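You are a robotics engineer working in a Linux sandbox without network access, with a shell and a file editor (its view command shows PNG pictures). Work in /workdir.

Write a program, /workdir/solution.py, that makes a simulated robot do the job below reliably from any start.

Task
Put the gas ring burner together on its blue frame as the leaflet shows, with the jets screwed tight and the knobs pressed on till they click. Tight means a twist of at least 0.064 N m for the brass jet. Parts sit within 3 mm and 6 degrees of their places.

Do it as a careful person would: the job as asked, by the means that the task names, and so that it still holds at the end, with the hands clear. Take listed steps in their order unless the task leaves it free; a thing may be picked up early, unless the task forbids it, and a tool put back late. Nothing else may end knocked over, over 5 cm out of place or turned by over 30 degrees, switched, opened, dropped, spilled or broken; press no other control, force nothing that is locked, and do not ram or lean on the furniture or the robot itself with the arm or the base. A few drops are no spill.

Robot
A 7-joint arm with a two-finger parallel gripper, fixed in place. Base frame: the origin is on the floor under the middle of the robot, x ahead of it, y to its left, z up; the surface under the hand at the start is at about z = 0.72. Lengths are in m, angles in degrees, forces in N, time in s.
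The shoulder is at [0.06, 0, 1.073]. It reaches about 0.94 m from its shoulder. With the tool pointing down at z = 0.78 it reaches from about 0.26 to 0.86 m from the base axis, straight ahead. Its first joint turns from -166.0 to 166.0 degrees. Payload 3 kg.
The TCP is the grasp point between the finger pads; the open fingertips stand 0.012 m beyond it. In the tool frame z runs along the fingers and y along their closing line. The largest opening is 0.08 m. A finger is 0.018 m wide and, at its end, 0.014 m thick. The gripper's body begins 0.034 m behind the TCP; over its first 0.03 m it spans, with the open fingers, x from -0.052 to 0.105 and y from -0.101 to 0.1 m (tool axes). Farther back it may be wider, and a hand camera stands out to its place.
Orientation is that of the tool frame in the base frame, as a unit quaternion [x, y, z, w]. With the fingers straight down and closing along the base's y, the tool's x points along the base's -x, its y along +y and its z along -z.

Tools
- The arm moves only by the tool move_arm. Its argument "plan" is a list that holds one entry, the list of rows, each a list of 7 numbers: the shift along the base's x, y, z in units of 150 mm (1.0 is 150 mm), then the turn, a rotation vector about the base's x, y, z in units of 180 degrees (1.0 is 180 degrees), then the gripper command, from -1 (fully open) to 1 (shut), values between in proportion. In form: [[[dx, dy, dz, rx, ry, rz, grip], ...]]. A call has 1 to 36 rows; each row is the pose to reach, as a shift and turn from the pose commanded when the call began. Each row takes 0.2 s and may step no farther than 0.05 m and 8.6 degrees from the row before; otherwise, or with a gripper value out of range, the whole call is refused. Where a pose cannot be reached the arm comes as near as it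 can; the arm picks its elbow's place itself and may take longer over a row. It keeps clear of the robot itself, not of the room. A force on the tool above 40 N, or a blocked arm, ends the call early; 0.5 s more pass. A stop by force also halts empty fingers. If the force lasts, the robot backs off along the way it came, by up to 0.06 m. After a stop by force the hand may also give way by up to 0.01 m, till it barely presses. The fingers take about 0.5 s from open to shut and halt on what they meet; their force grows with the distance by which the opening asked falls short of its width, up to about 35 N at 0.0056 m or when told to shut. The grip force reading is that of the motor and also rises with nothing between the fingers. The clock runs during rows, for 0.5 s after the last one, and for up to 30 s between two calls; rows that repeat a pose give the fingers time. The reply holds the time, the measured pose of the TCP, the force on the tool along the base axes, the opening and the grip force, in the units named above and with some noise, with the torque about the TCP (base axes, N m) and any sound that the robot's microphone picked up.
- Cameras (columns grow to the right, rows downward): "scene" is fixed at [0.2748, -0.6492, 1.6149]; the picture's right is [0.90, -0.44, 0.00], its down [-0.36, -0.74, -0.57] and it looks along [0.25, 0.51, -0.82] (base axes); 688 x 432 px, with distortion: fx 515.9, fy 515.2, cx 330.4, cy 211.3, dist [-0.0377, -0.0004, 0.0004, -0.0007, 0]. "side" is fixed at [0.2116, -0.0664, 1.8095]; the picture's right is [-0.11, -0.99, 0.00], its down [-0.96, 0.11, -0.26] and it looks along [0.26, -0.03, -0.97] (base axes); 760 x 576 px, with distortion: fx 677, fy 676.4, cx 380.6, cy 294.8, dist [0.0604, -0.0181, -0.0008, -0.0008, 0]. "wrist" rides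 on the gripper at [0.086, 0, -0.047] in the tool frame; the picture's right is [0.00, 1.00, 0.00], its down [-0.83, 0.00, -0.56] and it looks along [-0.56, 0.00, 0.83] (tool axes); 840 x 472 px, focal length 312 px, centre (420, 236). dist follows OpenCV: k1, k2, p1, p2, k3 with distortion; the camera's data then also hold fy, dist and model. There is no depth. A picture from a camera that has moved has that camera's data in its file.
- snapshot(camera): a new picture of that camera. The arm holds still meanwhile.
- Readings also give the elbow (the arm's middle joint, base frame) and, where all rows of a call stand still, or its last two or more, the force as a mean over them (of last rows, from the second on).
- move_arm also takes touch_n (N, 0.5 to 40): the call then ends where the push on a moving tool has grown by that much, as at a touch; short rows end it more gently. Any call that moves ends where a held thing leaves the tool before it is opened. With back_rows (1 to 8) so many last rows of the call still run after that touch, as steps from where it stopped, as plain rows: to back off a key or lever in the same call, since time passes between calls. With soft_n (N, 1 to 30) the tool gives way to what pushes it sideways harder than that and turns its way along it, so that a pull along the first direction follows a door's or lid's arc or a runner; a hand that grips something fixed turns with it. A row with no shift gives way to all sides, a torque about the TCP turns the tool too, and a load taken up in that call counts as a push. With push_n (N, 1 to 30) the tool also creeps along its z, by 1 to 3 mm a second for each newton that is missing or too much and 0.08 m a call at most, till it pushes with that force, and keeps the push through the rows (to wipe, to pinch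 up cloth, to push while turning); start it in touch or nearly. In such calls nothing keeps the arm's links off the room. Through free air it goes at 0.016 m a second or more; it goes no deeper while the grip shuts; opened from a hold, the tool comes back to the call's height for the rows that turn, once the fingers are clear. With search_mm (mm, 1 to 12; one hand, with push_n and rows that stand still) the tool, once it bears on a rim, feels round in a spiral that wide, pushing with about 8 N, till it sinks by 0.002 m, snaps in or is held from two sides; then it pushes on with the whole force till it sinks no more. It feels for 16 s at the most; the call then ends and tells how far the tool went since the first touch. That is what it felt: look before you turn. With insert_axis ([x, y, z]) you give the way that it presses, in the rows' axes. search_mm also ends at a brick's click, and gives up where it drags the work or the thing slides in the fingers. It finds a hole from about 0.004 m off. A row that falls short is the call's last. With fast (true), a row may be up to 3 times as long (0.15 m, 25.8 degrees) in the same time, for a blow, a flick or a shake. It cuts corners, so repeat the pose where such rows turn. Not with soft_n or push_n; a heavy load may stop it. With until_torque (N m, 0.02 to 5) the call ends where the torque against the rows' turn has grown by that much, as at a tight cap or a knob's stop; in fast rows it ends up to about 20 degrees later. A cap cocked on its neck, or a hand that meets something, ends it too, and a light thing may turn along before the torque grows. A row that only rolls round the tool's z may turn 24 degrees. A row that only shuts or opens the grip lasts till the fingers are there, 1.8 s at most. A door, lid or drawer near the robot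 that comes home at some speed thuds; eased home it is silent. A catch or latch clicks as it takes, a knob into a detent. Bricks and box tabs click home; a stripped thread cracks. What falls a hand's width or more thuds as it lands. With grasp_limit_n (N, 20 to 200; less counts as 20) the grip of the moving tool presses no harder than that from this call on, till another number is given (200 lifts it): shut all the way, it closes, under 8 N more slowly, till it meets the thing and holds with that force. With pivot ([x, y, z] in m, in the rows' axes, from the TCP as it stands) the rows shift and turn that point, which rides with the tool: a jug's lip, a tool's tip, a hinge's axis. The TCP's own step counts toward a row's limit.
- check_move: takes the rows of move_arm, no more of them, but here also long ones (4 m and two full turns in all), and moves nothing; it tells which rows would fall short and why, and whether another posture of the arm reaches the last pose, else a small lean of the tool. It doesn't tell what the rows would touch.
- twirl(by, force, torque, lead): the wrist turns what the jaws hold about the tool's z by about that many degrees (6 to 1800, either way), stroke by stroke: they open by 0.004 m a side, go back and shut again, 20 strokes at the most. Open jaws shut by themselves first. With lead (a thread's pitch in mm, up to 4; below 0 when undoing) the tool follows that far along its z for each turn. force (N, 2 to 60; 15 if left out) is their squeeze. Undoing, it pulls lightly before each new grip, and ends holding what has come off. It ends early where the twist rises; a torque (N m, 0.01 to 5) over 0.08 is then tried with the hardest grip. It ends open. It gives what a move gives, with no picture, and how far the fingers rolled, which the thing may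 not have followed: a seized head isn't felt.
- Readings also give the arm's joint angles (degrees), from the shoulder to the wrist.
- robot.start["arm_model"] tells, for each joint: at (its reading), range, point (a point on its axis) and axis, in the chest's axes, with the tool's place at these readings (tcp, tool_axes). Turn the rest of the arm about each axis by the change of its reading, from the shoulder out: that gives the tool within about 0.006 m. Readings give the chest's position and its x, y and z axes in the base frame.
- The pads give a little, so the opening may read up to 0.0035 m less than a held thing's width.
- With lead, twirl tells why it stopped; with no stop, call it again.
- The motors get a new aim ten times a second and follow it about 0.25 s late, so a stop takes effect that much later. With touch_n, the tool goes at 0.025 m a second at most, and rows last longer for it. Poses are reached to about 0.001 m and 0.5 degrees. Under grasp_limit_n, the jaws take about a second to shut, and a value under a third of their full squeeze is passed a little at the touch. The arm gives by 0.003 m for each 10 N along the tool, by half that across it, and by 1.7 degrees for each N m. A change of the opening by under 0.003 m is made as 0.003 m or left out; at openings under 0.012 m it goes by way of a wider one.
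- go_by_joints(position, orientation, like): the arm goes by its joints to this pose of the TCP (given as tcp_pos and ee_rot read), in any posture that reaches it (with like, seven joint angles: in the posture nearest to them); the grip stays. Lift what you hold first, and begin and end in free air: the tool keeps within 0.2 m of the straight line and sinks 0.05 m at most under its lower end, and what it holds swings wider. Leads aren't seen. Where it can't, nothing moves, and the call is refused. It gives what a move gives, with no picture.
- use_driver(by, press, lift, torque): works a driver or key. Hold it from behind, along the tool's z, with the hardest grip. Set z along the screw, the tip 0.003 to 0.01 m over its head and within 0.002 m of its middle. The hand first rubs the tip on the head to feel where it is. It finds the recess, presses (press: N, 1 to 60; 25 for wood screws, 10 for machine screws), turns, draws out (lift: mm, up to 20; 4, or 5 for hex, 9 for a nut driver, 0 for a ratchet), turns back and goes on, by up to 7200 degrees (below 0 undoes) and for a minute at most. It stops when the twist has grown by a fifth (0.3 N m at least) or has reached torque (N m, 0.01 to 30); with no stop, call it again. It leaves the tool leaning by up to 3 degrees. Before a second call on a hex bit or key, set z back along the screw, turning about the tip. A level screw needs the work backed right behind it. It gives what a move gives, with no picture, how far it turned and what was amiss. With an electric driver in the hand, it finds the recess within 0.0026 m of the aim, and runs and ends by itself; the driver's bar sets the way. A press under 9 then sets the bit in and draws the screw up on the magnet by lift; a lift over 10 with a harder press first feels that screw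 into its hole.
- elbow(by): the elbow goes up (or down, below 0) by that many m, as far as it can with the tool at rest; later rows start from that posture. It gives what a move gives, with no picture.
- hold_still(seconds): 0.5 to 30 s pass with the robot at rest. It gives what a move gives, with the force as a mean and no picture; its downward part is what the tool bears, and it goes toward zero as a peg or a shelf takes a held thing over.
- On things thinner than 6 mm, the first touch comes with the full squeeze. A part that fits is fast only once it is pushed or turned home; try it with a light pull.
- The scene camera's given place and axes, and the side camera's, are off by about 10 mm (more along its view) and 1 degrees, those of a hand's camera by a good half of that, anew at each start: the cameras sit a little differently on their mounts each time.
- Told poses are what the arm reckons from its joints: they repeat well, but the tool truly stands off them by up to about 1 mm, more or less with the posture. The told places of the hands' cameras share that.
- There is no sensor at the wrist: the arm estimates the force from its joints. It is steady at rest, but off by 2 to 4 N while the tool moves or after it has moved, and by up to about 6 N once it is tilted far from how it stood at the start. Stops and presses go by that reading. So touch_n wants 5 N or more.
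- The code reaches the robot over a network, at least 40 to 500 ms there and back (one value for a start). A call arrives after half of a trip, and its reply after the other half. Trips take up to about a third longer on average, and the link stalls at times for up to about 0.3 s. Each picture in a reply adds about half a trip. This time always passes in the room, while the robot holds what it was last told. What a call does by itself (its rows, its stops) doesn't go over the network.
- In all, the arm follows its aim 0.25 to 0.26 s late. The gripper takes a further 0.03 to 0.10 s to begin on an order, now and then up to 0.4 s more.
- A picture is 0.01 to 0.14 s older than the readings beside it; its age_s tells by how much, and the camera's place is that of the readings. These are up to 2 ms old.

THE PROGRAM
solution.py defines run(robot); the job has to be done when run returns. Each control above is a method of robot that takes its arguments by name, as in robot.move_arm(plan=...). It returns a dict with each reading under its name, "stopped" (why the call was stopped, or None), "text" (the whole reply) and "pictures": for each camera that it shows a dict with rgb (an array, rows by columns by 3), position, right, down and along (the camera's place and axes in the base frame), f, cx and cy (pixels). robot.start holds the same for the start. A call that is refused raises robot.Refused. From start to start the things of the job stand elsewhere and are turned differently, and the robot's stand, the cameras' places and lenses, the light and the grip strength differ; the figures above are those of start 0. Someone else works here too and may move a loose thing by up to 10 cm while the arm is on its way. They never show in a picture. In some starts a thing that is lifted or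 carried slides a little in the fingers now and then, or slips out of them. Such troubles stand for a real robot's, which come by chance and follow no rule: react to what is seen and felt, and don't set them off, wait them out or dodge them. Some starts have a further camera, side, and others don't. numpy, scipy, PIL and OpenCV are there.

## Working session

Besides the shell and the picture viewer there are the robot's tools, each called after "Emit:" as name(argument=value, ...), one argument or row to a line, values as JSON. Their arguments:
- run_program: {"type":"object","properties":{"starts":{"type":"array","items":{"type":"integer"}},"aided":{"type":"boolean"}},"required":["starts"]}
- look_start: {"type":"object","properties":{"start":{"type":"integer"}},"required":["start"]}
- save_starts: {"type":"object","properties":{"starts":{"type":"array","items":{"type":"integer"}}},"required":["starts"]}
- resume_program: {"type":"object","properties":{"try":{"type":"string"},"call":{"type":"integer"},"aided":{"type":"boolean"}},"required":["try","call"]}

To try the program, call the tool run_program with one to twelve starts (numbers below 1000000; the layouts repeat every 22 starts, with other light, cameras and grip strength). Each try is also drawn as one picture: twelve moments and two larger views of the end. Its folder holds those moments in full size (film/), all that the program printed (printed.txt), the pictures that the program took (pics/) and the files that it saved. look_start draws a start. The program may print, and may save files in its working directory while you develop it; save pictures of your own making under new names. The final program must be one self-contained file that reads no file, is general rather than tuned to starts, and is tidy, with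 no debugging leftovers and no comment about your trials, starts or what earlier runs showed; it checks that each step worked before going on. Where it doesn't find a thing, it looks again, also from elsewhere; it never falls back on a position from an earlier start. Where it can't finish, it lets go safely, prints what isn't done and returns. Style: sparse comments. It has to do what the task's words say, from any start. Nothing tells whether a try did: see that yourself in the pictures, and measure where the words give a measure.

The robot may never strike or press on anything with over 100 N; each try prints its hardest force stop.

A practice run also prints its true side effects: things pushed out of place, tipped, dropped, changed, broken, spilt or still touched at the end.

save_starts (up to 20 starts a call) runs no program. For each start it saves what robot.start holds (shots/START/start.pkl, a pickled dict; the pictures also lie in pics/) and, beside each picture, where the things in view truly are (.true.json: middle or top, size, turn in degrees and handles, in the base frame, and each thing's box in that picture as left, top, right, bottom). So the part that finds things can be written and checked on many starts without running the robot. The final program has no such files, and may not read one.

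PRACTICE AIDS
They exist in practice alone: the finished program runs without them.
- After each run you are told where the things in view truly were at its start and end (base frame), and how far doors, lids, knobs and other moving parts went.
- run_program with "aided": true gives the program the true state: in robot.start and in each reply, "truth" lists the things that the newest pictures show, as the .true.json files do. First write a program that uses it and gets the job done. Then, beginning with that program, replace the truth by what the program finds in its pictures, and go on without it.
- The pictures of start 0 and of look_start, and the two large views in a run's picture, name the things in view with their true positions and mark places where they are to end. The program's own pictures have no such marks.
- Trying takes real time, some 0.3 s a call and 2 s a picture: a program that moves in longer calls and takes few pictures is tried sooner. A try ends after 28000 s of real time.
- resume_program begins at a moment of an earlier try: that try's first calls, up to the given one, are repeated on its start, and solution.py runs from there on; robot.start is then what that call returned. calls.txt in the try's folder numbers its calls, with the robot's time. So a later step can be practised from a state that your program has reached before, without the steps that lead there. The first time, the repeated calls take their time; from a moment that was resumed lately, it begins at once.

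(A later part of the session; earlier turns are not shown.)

View /workdir/v/a.png

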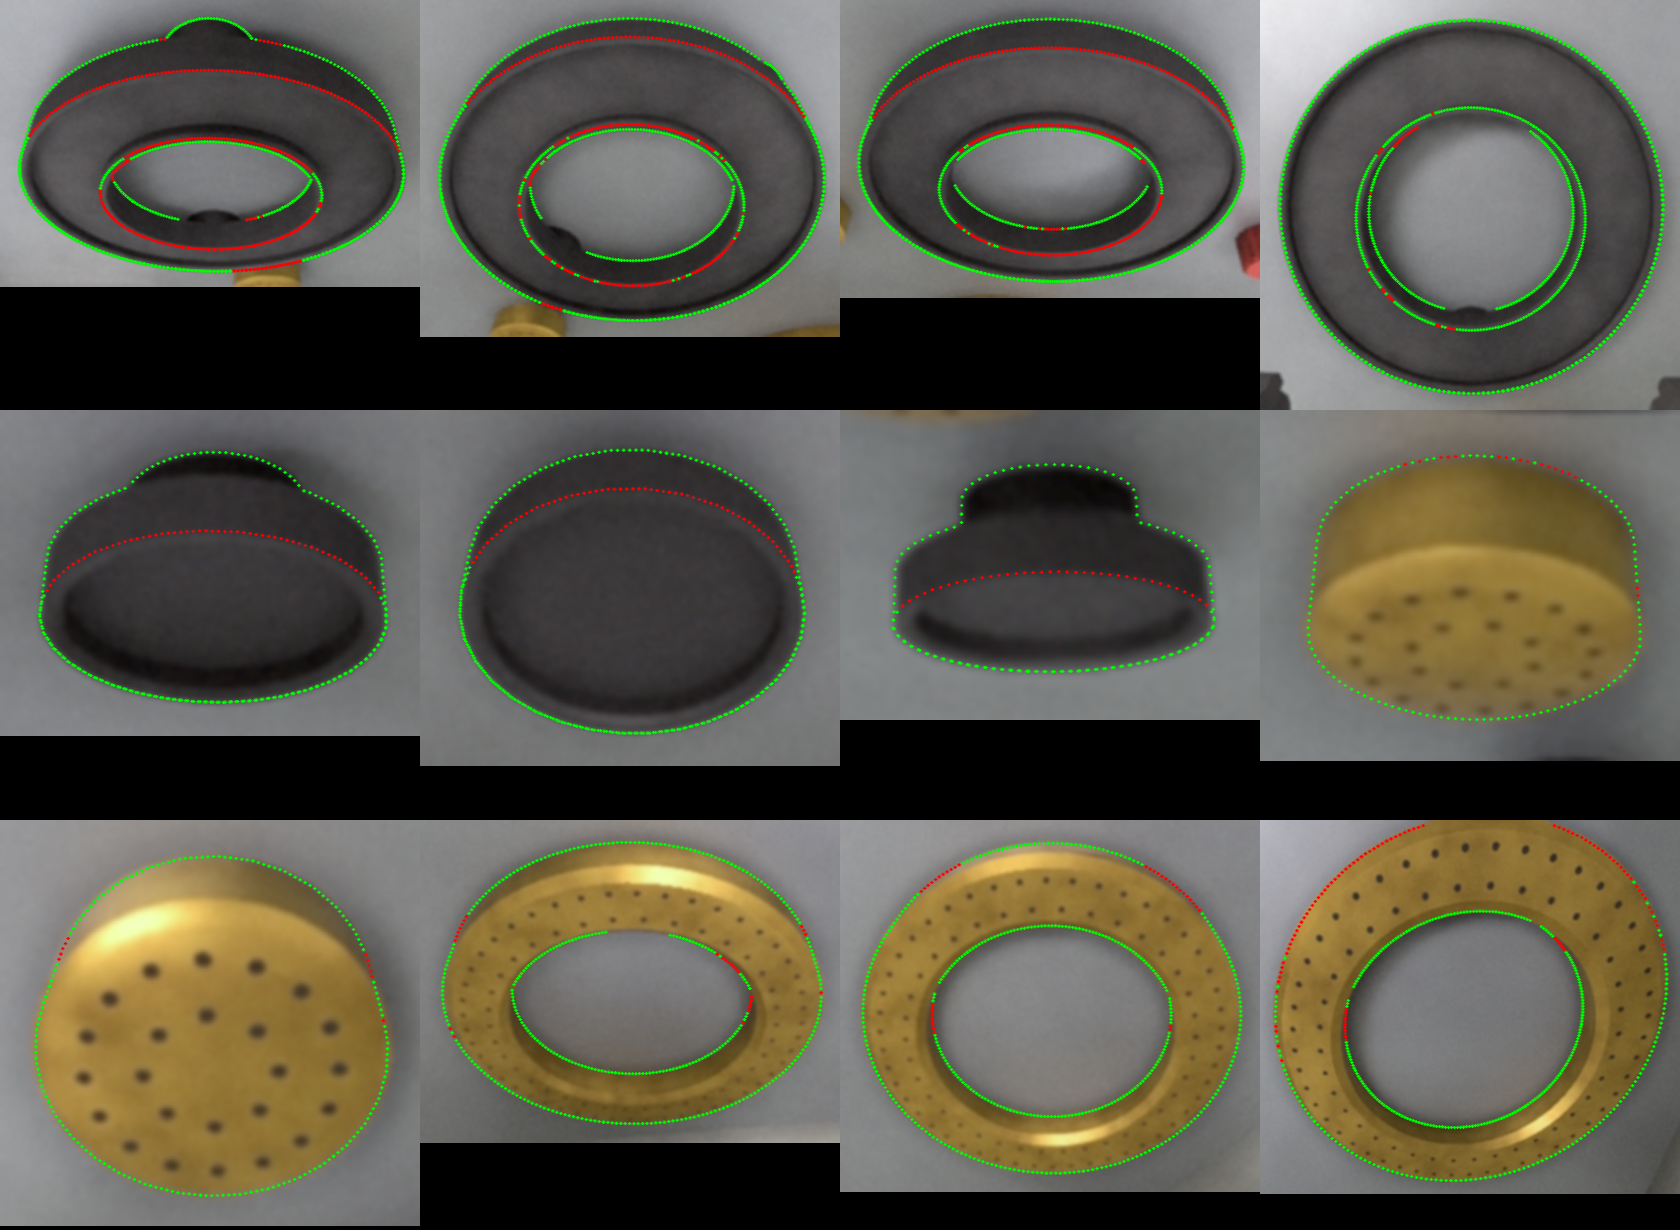

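View /workdir/v/b.png

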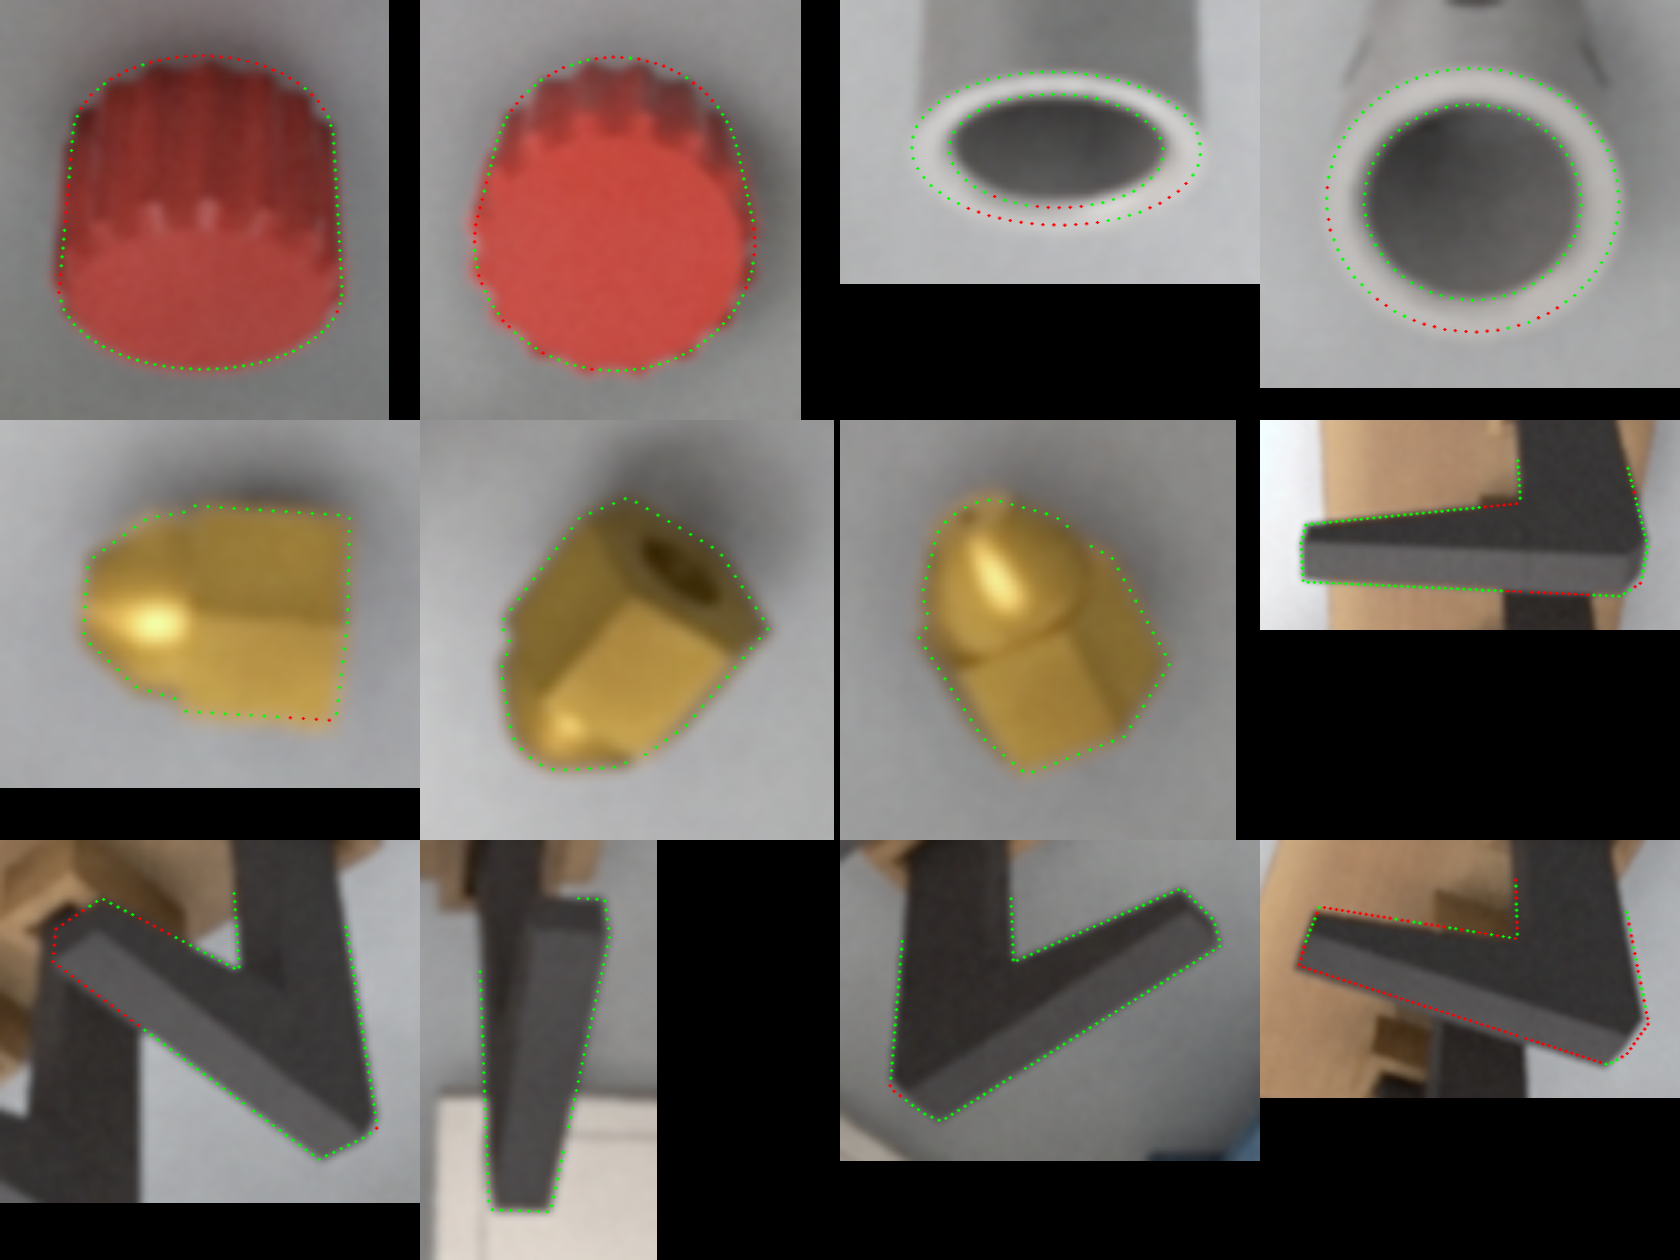

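```bash
cd /workdir && ls -la . src v runs | head -120 && cat src/a_geom.py src/c_fit.py
```

```text
.:
total 96
drwxr-xr-x  8 agent agent 4096 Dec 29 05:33 .
drwxr-xr-x 22 root  root  4096 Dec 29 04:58 ..
-rw-r--r--  1 agent agent 1211 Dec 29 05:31 dev.py
-rw-r--r--  1 agent agent 1416 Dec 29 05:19 e1.py
-rw-r--r--  1 agent agent  856 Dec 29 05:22 e2.py
-rw-r--r--  1 agent agent 2445 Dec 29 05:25 e3.py
-rw-r--r--  1 agent agent 1945 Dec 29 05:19 lib0.py
-rw-r--r--  1 agent agent 1687 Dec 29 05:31 m1.py
-rw-r--r--  1 agent agent 2254 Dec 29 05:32 m2.py
-rw-r--r--  1 agent agent 2276 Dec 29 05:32 m3.py
-rw-r--r--  1 agent agent 2282 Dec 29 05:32 m4.py
-rw-r--r--  1 agent agent 3345 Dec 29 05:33 m5.py
-rw-r--r--  1 agent agent 1325 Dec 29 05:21 mont.py
drwxr-xr-x  2 agent agent 4096 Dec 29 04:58 pics
drwxr-xr-x  5 agent agent 4096 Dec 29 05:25 runs
drwxr-xr-x 42 agent agent 4096 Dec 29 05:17 shots
-rw-r--r--  1 agent agent 4390 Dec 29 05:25 solution.py
drwxr-xr-x  2 agent agent 4096 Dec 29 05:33 src
-rw-r--r--  1 agent agent  951 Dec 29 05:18 st.py
-rw-r--r--  1 agent agent  431 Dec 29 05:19 st2.py
drwxr-xr-x  3 agent agent 4096 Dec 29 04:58 start0
-rw-r--r--  1 agent agent 1295 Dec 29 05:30 tri.py
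drwxr-xr-x  2 agent agent 4096 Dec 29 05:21 v

runs:
total 20
drwxr-xr-x 5 agent agent 4096 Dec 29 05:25 .
drwxr-xr-x 8 agent agent 4096 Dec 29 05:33 ..
drwxr-xr-x 4 agent agent 4096 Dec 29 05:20 003_start0
drwxr-xr-x 4 agent agent 4096 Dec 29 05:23 004_start6
drwxr-xr-x 4 agent agent 4096 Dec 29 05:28 005_start0

src:
total 24
drwxr-xr-x 2 agent agent 4096 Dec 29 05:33 .
drwxr-xr-x 8 agent agent 4096 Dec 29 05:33 ..
-rw-r--r-- 1 agent agent 2062 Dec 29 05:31 a_geom.py
-rw-r--r-- 1 agent agent 8768 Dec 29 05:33 c_fit.py

v:
total 23920
drwxr-xr-x 2 agent agent    4096 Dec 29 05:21 .
drwxr-xr-x 8 agent agent    4096 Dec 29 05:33 ..
-rw-r--r-- 1 agent agent 1712207 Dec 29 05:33 a.png
-rw-r--r-- 1 agent agent 1261293 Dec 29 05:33 b.png
-rw-r--r-- 1 agent agent 4202814 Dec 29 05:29 c.png
-rw-r--r-- 1 agent agent 2423473 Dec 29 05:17 m0.png
-rw-r--r-- 1 agent agent 2571315 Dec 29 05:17 m1.png
-rw-r--r-- 1 agent agent 2687967 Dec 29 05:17 m2.png
-rw-r--r-- 1 agent agent  906757 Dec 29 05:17 m3.png
-rw-r--r-- 1 agent agent 2383694 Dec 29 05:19 s0.png
-rw-r--r-- 1 agent agent 2308549 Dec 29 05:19 s1.png
-rw-r--r-- 1 agent agent 2451147 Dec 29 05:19 s2.png
-rw-r--r-- 1 agent agent 1556312 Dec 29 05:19 s3.png
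"""Assembles the gas ring burner on its blue frame, in the order of the leaflet."""
import itertools

import cv2
import numpy as np
from scipy.spatial.transform import Rotation

MM = 1e-3
UP = np.array([0.0, 0.0, 1.0])
DOWN = np.diag([-1.0, 1.0, -1.0])


class Trouble(Exception):
    """A step did not work out; it may be tried again."""


def rot(vec):
    return cv2.Rodrigues(np.radians(np.asarray(vec, float)))[0]


def rotvec(R):
    return Rotation.from_matrix(R).as_rotvec(degrees=True)


def rx(a):
    return rot([a, 0, 0])


def ry(a):
    return rot([0, a, 0])


def rz(a):
    return rot([0, 0, a])


def wrap(a, period=360.0):
    return (a + period / 2) % period - period / 2


def heading(v):
    return float(np.degrees(np.arctan2(v[1], v[0])))


def norm(v):
    return float(np.linalg.norm(v))


def tool(yaw, tilt=0.0):
    """Tool axes for a camera that faces `yaw`; a positive tilt lifts the camera's side."""
    return rz(yaw) @ DOWN @ ry(tilt)


class Pose:
    def __init__(self, p=(0, 0, 0), R=None):
        self.p = np.array(p, float)
        self.R = np.eye(3) if R is None else np.array(R, float)

    def __call__(self, pts):
        return np.asarray(pts, float) @ self.R.T + self.p

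    def __mul__(self, other):
        return Pose(self(other.p), self.R @ other.R)

    def inv(self):
        return Pose(-self.R.T @ self.p, self.R.T)

    def shifted(self, d):
        return Pose(self.p + d, self.R)

    def raised(self, h):
        return self.shifted(h * UP)

    @property
    def yaw(self):
        return heading(self.R[:, 0])

    @property
    def lean(self):
        return float(np.degrees(np.arccos(np.clip(self.R[2, 2], -1, 1))))


def lathe(*profile, at=(0, 0), n=32):
    """Corners of a convex turned shape from (radius, height) pairs in mm."""
    a = np.arange(n) * 2 * np.pi / n
    rings = [np.c_[at[0] + r * np.cos(a), at[1] + r * np.sin(a), np.full(n, z)] for r, z in profile]
    return np.vstack(rings) * MM


def block(xs, ys, zs):
    return np.array(list(itertools.product(xs, ys, zs)), float) * MM


# ---------------------------------------------------------------- pictures and outline fitting

class View:
    """A picture with the place of its camera; `hand` and `opening` are given for the wrist camera."""

    def __init__(self, pic, hand=None, opening=None):
        rgb = pic["rgb"].astype(np.float32) / 255
        small = rgb[::4, ::4].reshape(-1, 3)
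        spread = np.ptp(small, axis=1) / (small.max(axis=1) + 0.02)
        grey = small[(spread < 0.3) & (small.max(axis=1) < 0.92) & (small.min(axis=1) > 0.08)]
        if len(grey) > 50:
            cast = np.median(grey / grey.mean(axis=1, keepdims=True), axis=0)
            rgb /= cast
        self.rgb = cv2.GaussianBlur(rgb, (0, 0), 0.7)
        self.size = np.array(rgb.shape[1::-1])
        self.focal = np.array([pic["f"], pic.get("fy", pic["f"])])
        self.centre = np.array([pic["cx"], pic["cy"]]) - 0.5
        self.dist = np.array(pic.get("dist", np.zeros(5)), float)
        u, _, vt = np.linalg.svd(np.c_[pic["right"], pic["down"], pic["along"]])
        self.told = Pose(pic["position"], u @ vt)
        self.cam = self.told
        self.hand, self.opening = hand, opening
        self._channels = {}

    def channel(self, name):
        if name not in self._channels:
            r, g, b = cv2.split(self.rgb)
            light = (r + g + b) / 3
            self._channels[name] = {"light": light, "dark": -light, "warm": r - b, "cool": b - r, "red": r - g}[name]
        return self._channels[name]

    def project(self, pts, cam=None):
        cam = cam or self.cam
        q = (pts - cam.p) @ cam.R
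        xy = q[..., :2] / np.maximum(q[..., 2:], 1e-3)
        if self.dist.any():
            k1, k2, p1, p2, k3 = self.dist[:5]
            x, y = xy[..., 0], xy[..., 1]
            r2 = np.minimum(x * x + y * y, 1.5)
            k = 1 + r2 * (k1 + r2 * (k2 + r2 * k3))
            xy = np.stack([x * k + 2 * p1 * x * y + p2 * (r2 + 2 * x * x),
                           y * k + p1 * (r2 + 2 * y * y) + 2 * p2 * x * y], -1)
        return xy * self.focal + self.centre

    def inside(self, uv, margin=2):
        return np.all((uv > margin) & (uv < self.size - 1 - margin), axis=-1)

    def sample(self, image, uv):
        uv = uv.astype(np.float32)
        return cv2.remap(image, uv[..., 0], uv[..., 1], cv2.INTER_LINEAR, borderMode=cv2.BORDER_REPLICATE)


class Outline:
    """The border of the union (or the overlap) of convex solids; `channel` is higher within it."""

    def __init__(self, solids, channel, overlap=False, weight=1.0, hidden_by=()):
        self.solids, self.channel = list(solids), channel
        self.overlap, self.weight, self.hidden_by = overlap, weight, list(hidden_by)

    def moved(self, pose):
        return Outline([pose(s) for s in self.solids], self.channel, self.overlap, self.weight,
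                       [pose(s) for s in self.hidden_by])


def hull(uv):
    """Corner numbers, corners and outward edge normals of the convex hull of picture points."""
    order = cv2.convexHull(uv.astype(np.float32), returnPoints=False).ravel()
    corners = uv[order]
    edge = np.roll(corners, -1, axis=0) - corners
    normals = np.c_[edge[:, 1], -edge[:, 0]] / (np.linalg.norm(edge, axis=1, keepdims=True) + 1e-9)
    if np.sum((corners - corners.mean(axis=0)) * normals) < 0:
        normals = -normals
    return order, corners, normals


def outside_by(shape, uv):
    _, corners, normals = shape
    return (uv @ normals.T - np.sum(corners * normals, axis=1)).max(axis=1)


def border(view, cam, outline, covers, spacing=2.0):
    """Visible border points: the two corners each lies between, its share of the way, its normal."""
    shapes = [hull(view.project(s, cam)) for s in outline.solids]
    covers = covers + [hull(view.project(s, cam)) for s in outline.hidden_by]
    found, offset = [], 0
    for k, (order, corners, normals) in enumerate(shapes):
        lengths = np.linalg.norm(np.roll(corners, -1, axis=0) - corners, axis=1)
        ends = np.cumsum(lengths)
        along = np.linspace(0, ends[-1], int(np.clip(ends[-1] / spacing, 8, 240)), endpoint=False) + 0.3
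        e = np.minimum(np.searchsorted(ends, along), len(order) - 1)
        t = 1 - (ends[e] - along) / (lengths[e] + 1e-9)
        nxt = (e + 1) % len(order)
        uv = corners[e] + t[:, None] * (corners[nxt] - corners[e])
        keep = view.inside(uv, 4)
        for j, other in enumerate(shapes):
            if j != k:
                d = outside_by(other, uv)
                keep &= d < -0.5 if outline.overlap else d > 0.5
        for cover in covers:
            keep &= outside_by(cover, uv) > 3
        found.append(np.c_[order[e] + offset, order[nxt] + offset, t, normals[e]][keep])
        offset += len(outline.solids[k])
    found = np.vstack(found)
    return found[:, 0].astype(int), found[:, 1].astype(int), found[:, 2:3], found[:, 3:]


def find_edges(view, channel, uv, normals, reach):
    """Where the channel falls most steeply along each normal, and by how much."""
    steps = np.arange(-reach - 1.5, reach + 1.6, 0.5)
    profile = view.sample(view.channel(channel), uv[:, None] + normals[:, None] * steps[:, None])
    fall = profile[:, :-4] - profile[:, 4:]
    steps = steps[2:-2]
    peak = (fall[:, 1:-1] >= fall[:, :-2]) & (fall[:, 1:-1] >= fall[:, 2:])
    best = np.argmax(fall[:, 1:-1] * peak * np.exp(-0.5 * (steps[1:-1] / (0.8 * reach)) ** 2), axis=1) + 1
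    rows = np.arange(len(uv))
    a, b, c = fall[rows, best - 1], fall[rows, best], fall[rows, best + 1]
    shift = np.clip(0.5 * (a - c) / np.minimum(a - 2 * b + c, -1e-6), -0.5, 0.5)
    level = view.sample(view.channel("light"), uv[:, None])[:, 0]
    return steps[best] + 0.5 * shift, np.maximum(b, 0) * peak[rows, best - 1] / (level + 0.08)


class Fit:
    """Moves the numbers x until the outlines of scene(x) lie on edges in the pictures.

    scene(x) lists (view, camera pose, outlines, covering solids); `spread` tells how far each number may be off.
    """

    def __init__(self, scene, x, spread, reaches=(8, 5, 3, 2, 2)):
        self.scene = scene
        self.prior, self.spread = np.array(x, float), np.array(spread, float)
        self.x = self.prior.copy()
        self.cov = np.diag(self.spread ** 2)
        self.share, self.count, self.error = 0.0, 0, np.inf
        for reach in reaches:
            if not self.step(reach):
                self.share = 0.0
                break

    def points(self, x):
        scene, out = self.scene(x), []
        for v, o, i, j, t in self.marks:
            view, cam, outlines, _ = scene[v]
            corners = np.vstack(outlines[o].solids)
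            a, b = view.project(corners[i], cam), view.project(corners[j], cam)
            out.append(a + t * (b - a))
        return out

    def step(self, reach):
        scene = self.scene(self.x)
        self.marks, normals = [], []
        for v, (view, cam, outlines, covers) in enumerate(scene):
            shapes = [hull(view.project(s, cam)) for s in covers]
            for o, outline in enumerate(outlines):
                i, j, t, n = border(view, cam, outline, shapes)
                if len(i):
                    self.marks.append((v, o, i, j, t))
                    normals.append(n)
        if sum(map(len, normals)) < 12:
            return False
        uvs, gaps, strengths, weights = self.points(self.x), [], [], []
        for (v, o, *_), uv, n in zip(self.marks, uvs, normals):
            view, outline = scene[v][0], scene[v][2][o]
            gap, strength = find_edges(view, outline.channel, uv, n, reach)
            gaps.append(gap)
            strengths.append(strength)
            weights.append(outline.weight * np.clip((strength - 0.02) / 0.12, 0, 1))
        uv, n, gap, weight = np.vstack(uvs), np.vstack(normals), np.concatenate(gaps), np.concatenate(weights)
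        nudges = np.diag(self.spread * 1e-3)
        J = np.stack([np.sum((np.vstack(self.points(self.x + d)) - uv) * n, axis=1) / 1e-3 for d in nudges], 1)
        off = (self.x - self.prior) / self.spread
        dx, scale = np.zeros(len(self.x)), max(0.5, reach / 4)
        for k in range(6):
            w = weight / (1 + ((gap - J @ dx) / (scale * (3 if k == 0 else 1))) ** 2) / (6 * scale ** 2)
            H = J.T @ (J * w[:, None]) + np.eye(len(dx))
            dx = np.linalg.solve(H, J.T @ (w * gap) - off)
        self.x = self.x + dx * self.spread
        self.cov = np.linalg.inv(H) * np.outer(self.spread, self.spread)
        self.rest = gap - J @ dx
        self.good = (np.abs(self.rest) < 1.2) & (np.concatenate(strengths) > 0.05)
        self.share, self.count = float(self.good.mean()), int(self.good.sum())
        self.error = float(np.sqrt(np.mean(self.rest[self.good] ** 2))) if self.count else np.inf
        return True
```

```bash
cd /workdir && cat dev.py m1.py m4.py m5.py lib0.py
```

```text
import sys,pickle,glob,json,os
import numpy as np, cv2
np.set_printoptions(precision=4,suppress=True,linewidth=220)
from mont import mont
def source(files):
    return ''.join(open(f).read() for f in files)
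def draw(fit,out,pad=25,size=420,cols=4,gain=1.3):
    sc=fit.scene(fit.x); pts=fit.points(fit.x); ims=[]; k=0; per={}
    for (v,o,*_),uv in zip(fit.marks,pts):
        per.setdefault(v,[]).append((uv,fit.good[k:k+len(uv)])); k+=len(uv)
    for v,l in per.items():
        ims.append(overlay(sc[v][0],np.vstack([a for a,b in l]),np.concatenate([b for a,b in l]),pad,size,gain))
    if out: mont(ims,out,min(cols,len(ims)))
    return ims
def overlay(view,uv,good=None,pad=25,size=420,gain=1.3):
    if good is None: good=np.ones(len(uv),bool)
    lo=np.maximum(uv.min(0)-pad,0).astype(int); hi=np.minimum(uv.max(0)+pad,view.size).astype(int)
    s=size/max(hi-lo); im=(np.clip(view.rgb[lo[1]:hi[1],lo[0]:hi[0],::-1],0,1)**(1/gain)*255).astype(np.uint8)
    im=np.ascontiguousarray(cv2.resize(im,None,fx=s,fy=s,interpolation=cv2.INTER_CUBIC))
    for p,g in zip(uv,good):
        q=((p-lo+.5)*s-.5); cv2.circle(im,(int(q[0]*8),int(q[1]*8)),8,(0,255,0) if g else (0,0,255),-1,cv2.LINE_AA,3)
    return im
from dev import *
exec(source(['src/a_geom.py','src/c_fit.py']))
def V(n,d='runs/005_start0'):
    pic,p,R,op=pickle.load(open(f'{d}/x_{n}.pkl','rb')); return View(pic,Pose(p,R),op)
MOUNT=Pose([.0857,0,-.0479],np.array([[0,1,0],[-.827,0,-.5622],[-.5622,0,.827]]).T)
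u,_,vt=np.linalg.svd(MOUNT.R);MOUNT.R=u@vt
def fingers(op):
    h=op/MM/2
    return [block([-10,10],[s*h,s*(h+15)],[-10,13]) for s in(-1,1)]+[block([-12,12],[s*(h+5),s*(h+28)],[-45,-8]) for s in(-1,1)]
if __name__=='__main__':
  views=[V(f'F{i:02d}') for i in range(16)]
  for mode in (0,1,2):
    D=dict(sy=61,sr=9.2,sz=27,sz0=23,ur=2.6,uz=37,kx=-126,ky=35,cr=10,cz0=30,cz=34,tr=4,tz=50)
    def scene(x):
        d=dict(zip(D,x[9:])); fr=Pose([x[6],x[7],.72],rz(x[8])); cor=Pose(x[:3],rot(x[3:6]))
        O=[Outline([lathe((d['sr'],d['sz0']),(d['sr'],d['sz']),at=(0,y*d['sy'])),lathe((d['ur'],d['sz']),(d['ur'],d['uz']),at=(0,y*d['sy']),n=16)],'warm').moved(fr) for y in(-1,0,1)]
        O+=[Outline([lathe((d['cr'],d['cz0']),(d['cr'],d['cz']),at=(d['kx'],y*d['ky'])),lathe((d['tr'],d['cz']),(d['tr'],d['tz']),at=(d['kx'],y*d['ky']),n=16)],'warm').moved(fr) for y in(-1,1)]
        def base(v):
            if mode==0: return v.told
            if mode==1: return v.hand*MOUNT
            return Pose(v.hand.p+v.told.R@MOUNT.R.T@MOUNT.p,v.told.R)
        return [(v,base(v)*cor,O,[v.hand(s) for s in fingers(v.opening)]) for v in views]
    f=Fit(scene,[-.0023,.0028,.0003,.05,.17,-1.25,.6492,-.1794,.7]+list(D.values()),[.01]*3+[2]*3+[.01,.01,3]+[3]*len(D),(6,4,3,2,2,2))
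    print(mode,f.x[:9],dict(zip(D,np.round(f.x[9:],2).tolist())),f.share,f.error,np.sqrt(np.diag(f.cov))[:9])
    if mode==0: draw(f,'v/a.png')
from m1 import *
import time
def base(v): return Pose(v.hand.p+v.told.R@MOUNT.R.T@MOUNT.p,v.told.R)
views=[V(f'F{i:02d}') for i in range(16)]+[V(n) for n in ('ring3','ring1','rack3')]+[V(n,'runs/003_start0') for n in('f0','f1','f2','a','j0','j1','p0')]
gv=[V(f'G{g}') for g in(-1,-.4,.2,.6,1)]+[V('jet1'),V('knob1'),V('ring3')]
if __name__=='__main__':
    D=dict(sy=62.4,sr=8.8,sz=26.4,sz0=23,ur=2.6,uz=36,kx=-128,ky=35.7,cr=9,cz0=33,cz=34.5,tr=3.3,tz=46,oc=99,oz=41.6,ol=10.3,ow=4.3,oL=15.2,oW=9.3,oZ=42.7,px=8.8,px1=8.8,pxb=-8.8,a=8.3,b=8.7,c=7,c2=7,pz0=-5.5,pz1=10)
    def scene(x):
        d=dict(zip(D,x[9:])); fr=Pose([x[6],x[7],.72],rz(x[8])); cor=Pose(x[:3],rot(x[3:6]))
        O=[Outline([lathe((d['sr'],d['sz0']),(d['sr'],d['sz']),at=(0,y*d['sy'])),lathe((d['ur'],d['sz']),(d['ur'],d['uz']),at=(0,y*d['sy']),n=16)],'warm').moved(fr) for y in(-1,0,1)]
        O+=[Outline([lathe((d['cr'],d['cz0']),(d['cr'],d['cz']),at=(d['kx'],y*d['ky'])),lathe((d['tr'],d['cz']),(d['tr'],d['tz']),at=(d['kx'],y*d['ky']),n=16)],'warm').moved(fr) for y in(-1,1)]
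        for a in (45,135,225,315):
            P=fr*Pose(R=rz(a))
            O+=[Outline([block([d['oc']-d['ol'],d['oc']+d['ol']],[-d['ow'],d['ow']],[d['oz']])],'dark').moved(P)]
            O+=[Outline([block([d['oc']-d['oL'],d['oc']+d['oL']],[-d['oW'],d['oW']],[d['oZ']])],'light',weight=.3).moved(P)]
        out=[(v,base(v)*cor,O,[v.hand(s) for s in fingers(v.opening)]) for v in views]
        for v in gv:
            h=v.opening/MM/2
            side=np.array([[d['px1'],s*(h+d['a']),d['pz1']] for s in(-1,1)]+[[d['px'],s*(h+d['b']),d['pz0']] for s in(-1,1)])*MM
            rear=np.array([[d['pxb'],s*(h+d['c2']),d['pz0']] for s in(-1,1)]+[[d['px'],s*(h+d['c']),d['pz0']] for s in(-1,1)])*MM
            hid=[block([-14,14],[-h+1,h-1],[-10,16])] if h>1 else []
            hid+=[block([8.8],[-60,60],[-5.4,-5.6])]
            out.append((v,MOUNT*cor,[Outline([side,rear],'dark',hidden_by=hid)],[]))
        return out
    f=Fit(scene,[0.0003,0.0016,-0.0022,-0.08,-0.515,-0.617,.6494,-.1805,0]+list(D.values()),[.01]*3+[2]*3+[.01,.01,3]+[3]*len(D),(6,6,4,3,2,2,2))
    print(f.x[:9].tolist(),dict(zip(D,np.round(f.x[9:],2).tolist())),f.share,f.error,np.sqrt(np.diag(f.cov)))
    mont(draw(f,None)[-12:],'v/a.png',4)
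from m4 import *
COR=Pose([0.000376,0.001566,-0.003845],rot([-0.0879,-0.5118,-0.561]))
def fitpart(name,vs,D,build,x0,tilt=None,sp=None):
    def scene(x):
        d=dict(zip(D,x[3:])); P=Pose([x[0],x[1],.72],rz(x[2]))
        if tilt: P=P*tilt
        O=[o.moved(P) for o in build(d)]
        return [(v,base(v)*COR,O,[v.hand(s) for s in fingers(v.opening)]) for v in vs]
    f=Fit(scene,list(x0)+list(D.values()),[.005,.005,5]+[3]*len(D),(8,6,4,3,2,2,2))
    sd=np.sqrt(np.diag(f.cov))
    print(name,f.x[:3],' '.join(f'{k}={a:.2f}({b:.2f})' for k,a,b in zip(D,f.x[3:],sd[3:])),round(f.share,2),round(f.error,2))
    return draw(f,None,pad=12)
R3='runs/003_start0'
ims=[]
ims+=fitpart('ring',[V(f'ring{i}') for i in range(4)]+[V('r0',R3),V('k0',R3)],dict(ro=80,ri=46,zb=9,zt=24,rb=16,bx=63,r1=77,r2=49),lambda d:[
  Outline([lathe((d['ro'],d['zb']),(d['ro'],d['zt']),n=64)]+[lathe((d['rb'],0),(d['rb'],d['zb']),at=(s*d['bx'],0)) for s in(-1,1)],'dark'),
  Outline([lathe((d['ri'],d['zb']),n=64),lathe((d['ri'],d['zt']),n=64)],'light',overlap=True,hidden_by=[lathe((d['rb'],0),(d['rb'],d['zb']),at=(s*d['bx'],0)) for s in(-1,1)]),
  Outline([lathe((d['r1'],d['zt']),n=64)],'dark',weight=.2),Outline([lathe((d['r2'],d['zt']),n=64)],'light',weight=.2)],(.579,.082,1))[:4]
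ims+=fitpart('head',[V('head0'),V('head1'),V('sc0'),V('h0',R3),V('F02'),V('F01')],dict(ro=28,zb=10,zt=24,rb=16,r1=25),lambda d:[
  Outline([lathe((d['ro'],d['zb']),(d['ro'],d['zt'])),lathe((d['rb'],0),(d['rb'],d['zb']))],'dark'),Outline([lathe((d['r1'],d['zt']))],'dark',weight=.2)],(.789,.17,0))[:3]
ims+=fitpart('sc',[V('sc0'),V('c0',R3),V('ring3'),V('ring1'),V('F01'),V('F02')],dict(ro=24,z1=14,zt=17,r1=21),lambda d:[
  Outline([lathe((d['ro'],0),(d['ro'],d['z1']),(d['r1'],d['zt']))],'warm')],(.713,.121,0))[:2]
ims+=fitpart('lc',[V('lc0'),V('lc1'),V('C0',R3),V('ring3')],dict(ro=76,z1=14,zt=17,r1=73,ri=50,zi=14),lambda d:[
  Outline([lathe((d['ro'],0),(d['ro'],d['z1']),(d['r1'],d['zt']),n=64)],'warm'),Outline([lathe((d['ri'],0),n=64),lathe((d['ri'],d['zi']),n=64),lathe((d['ri']+3,17),n=64)],'cool',overlap=True)],(.623,.314,0))[:3]
ims+=fitpart('knob',[V('knob0'),V('knob1'),V('k0',R3),V('ring1')],dict(ro=15.5,zt=22),lambda d:[Outline([lathe((d['ro'],0),(d['ro'],d['zt']))],'red')],(.456,.145,0))[:2]
ims+=fitpart('slv',[V('slv0'),V('slv1'),V('rack0')],dict(ro=12.5,ri=9.5,zt=36),lambda d:[Outline([lathe((d['ro'],d['zt']))],'light'),Outline([lathe((d['ri'],d['zt']))],'dark')],(.409,-.386,0))[:2]
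ims+=fitpart('jet',[V(f'jet{i}') for i in range(3)],dict(r=8.08,h=10,r1=6.3,r2=5.3,z2=13.5,r3=2.5,z3=17),lambda d:[Outline([lathe((d['r'],0),(d['r'],d['h']),n=6)@rz(30).T,lathe((d['r1'],d['h']),(d['r2'],d['z2']),(d['r3'],d['z3']),n=16)],'warm')],(.544,-.485,-120),Pose([-.0085,0,.007],ry(90)))
def sup(d):
    side=lambda pts:np.array([[x,y,z] for x,z in pts for y in(-d['w'],d['w'])])*MM
    return [Outline([side([(d['a'],30),(d['b'],30),(d['a'],d['top']),(d['b'],d['top']-d['c']),(d['b']-d['c'],d['top'])]),side([(d['tip'],d['top']),(d['tip'],d['top']-d['t1']),(d['a'],d['top']-d['t2']),(d['a'],d['top'])])],'dark',hidden_by=[block([0,35],[-9,9],[0,31])])]
ims+=fitpart('sup',[V(f'rack{i}') for i in range(4)]+[V('p1',R3),V('p0',R3)],dict(w=4,a=8,b=28,top=88,c=1,tip=-28,t1=7,t2=14),sup,(.661,-.383,-2))[:5]
mont(ims[:12],'v/a.png',4);mont(ims[12:],'v/b.png',4)
import numpy as np, cv2, pickle, time
from scipy.spatial.transform import Rotation as Rot
DOWN = Rot.from_quat([0,1,0,0]).as_matrix()
def Rz(a): return Rot.from_euler('z',a,degrees=True).as_matrix()
def Ry(a): return Rot.from_euler('y',a,degrees=True).as_matrix()
def Rx(a): return Rot.from_euler('x',a,degrees=True).as_matrix()
class Arm:
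    def __init__(s,robot):
        s.r=robot; s.g=-1; s.take(robot.start); s.cp=s.p.copy(); s.cR=s.R.copy(); s.n=0
    def take(s,d):
        s.d=d; s.p=np.array(d['tcp_pos']); s.R=Rot.from_quat(d['ee_rot']).as_matrix(); return d
    def show(s,tag=''):
        d=s.d; print(tag,'t',d['clock'],'p',d['tcp_pos'],'dp',np.round((s.p-s.cp)*1000,1),'dR',np.round(Rot.from_matrix(s.R@s.cR.T).as_rotvec(degrees=True),2),'F',d['ft_force'],'M',d['moment'],'op',d['opening'],'gf',d['grip_force'],'q',d['joint angles'],'stop',d['stopped'])
    def go(s,p=None,R=None,g=None,step=.04,ang=7,hold=0,**kw):
        p=s.cp if p is None else np.array(p,float); R=s.cR if R is None else R
        if g is not None: s.g=g
        while True:
            dp=p-s.cp; rv=Rot.from_matrix(R@s.cR.T).as_rotvec(degrees=True)
            n=max(1,int(np.ceil(max(np.linalg.norm(dp)/step,np.linalg.norm(rv)/ang)-1e-9)))
            m=min(n,36-hold)
            rows=[[*(dp*k/n/.15),*(rv*k/n/180),s.g] for k in range(1,m+1)]
            if m==n: rows+=[rows[-1]]*hold
            d=s.take(s.r.move_arm(plan=[[list(map(float,r)) for r in rows]],**kw))
            if d['stopped'] or kw.get('push_n') or kw.get('soft_n'):
                s.cp=s.p.copy(); s.cR=s.R.copy(); return d
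            s.cp=s.cp+dp*m/n; s.cR=Rot.from_rotvec(rv*m/n,degrees=True).as_matrix()@s.cR
            if m==n: return d
    def snap(s,name,cam='wrist'):
        d=s.r.snapshot(camera=cam); pic=d['pictures'][cam]
        cv2.imwrite(f'x_{name}.png',pic['rgb'][...,::-1]); pickle.dump((dict(pic),s.p,s.R,s.d['opening']),open(f'x_{name}.pkl','wb')); return d
```

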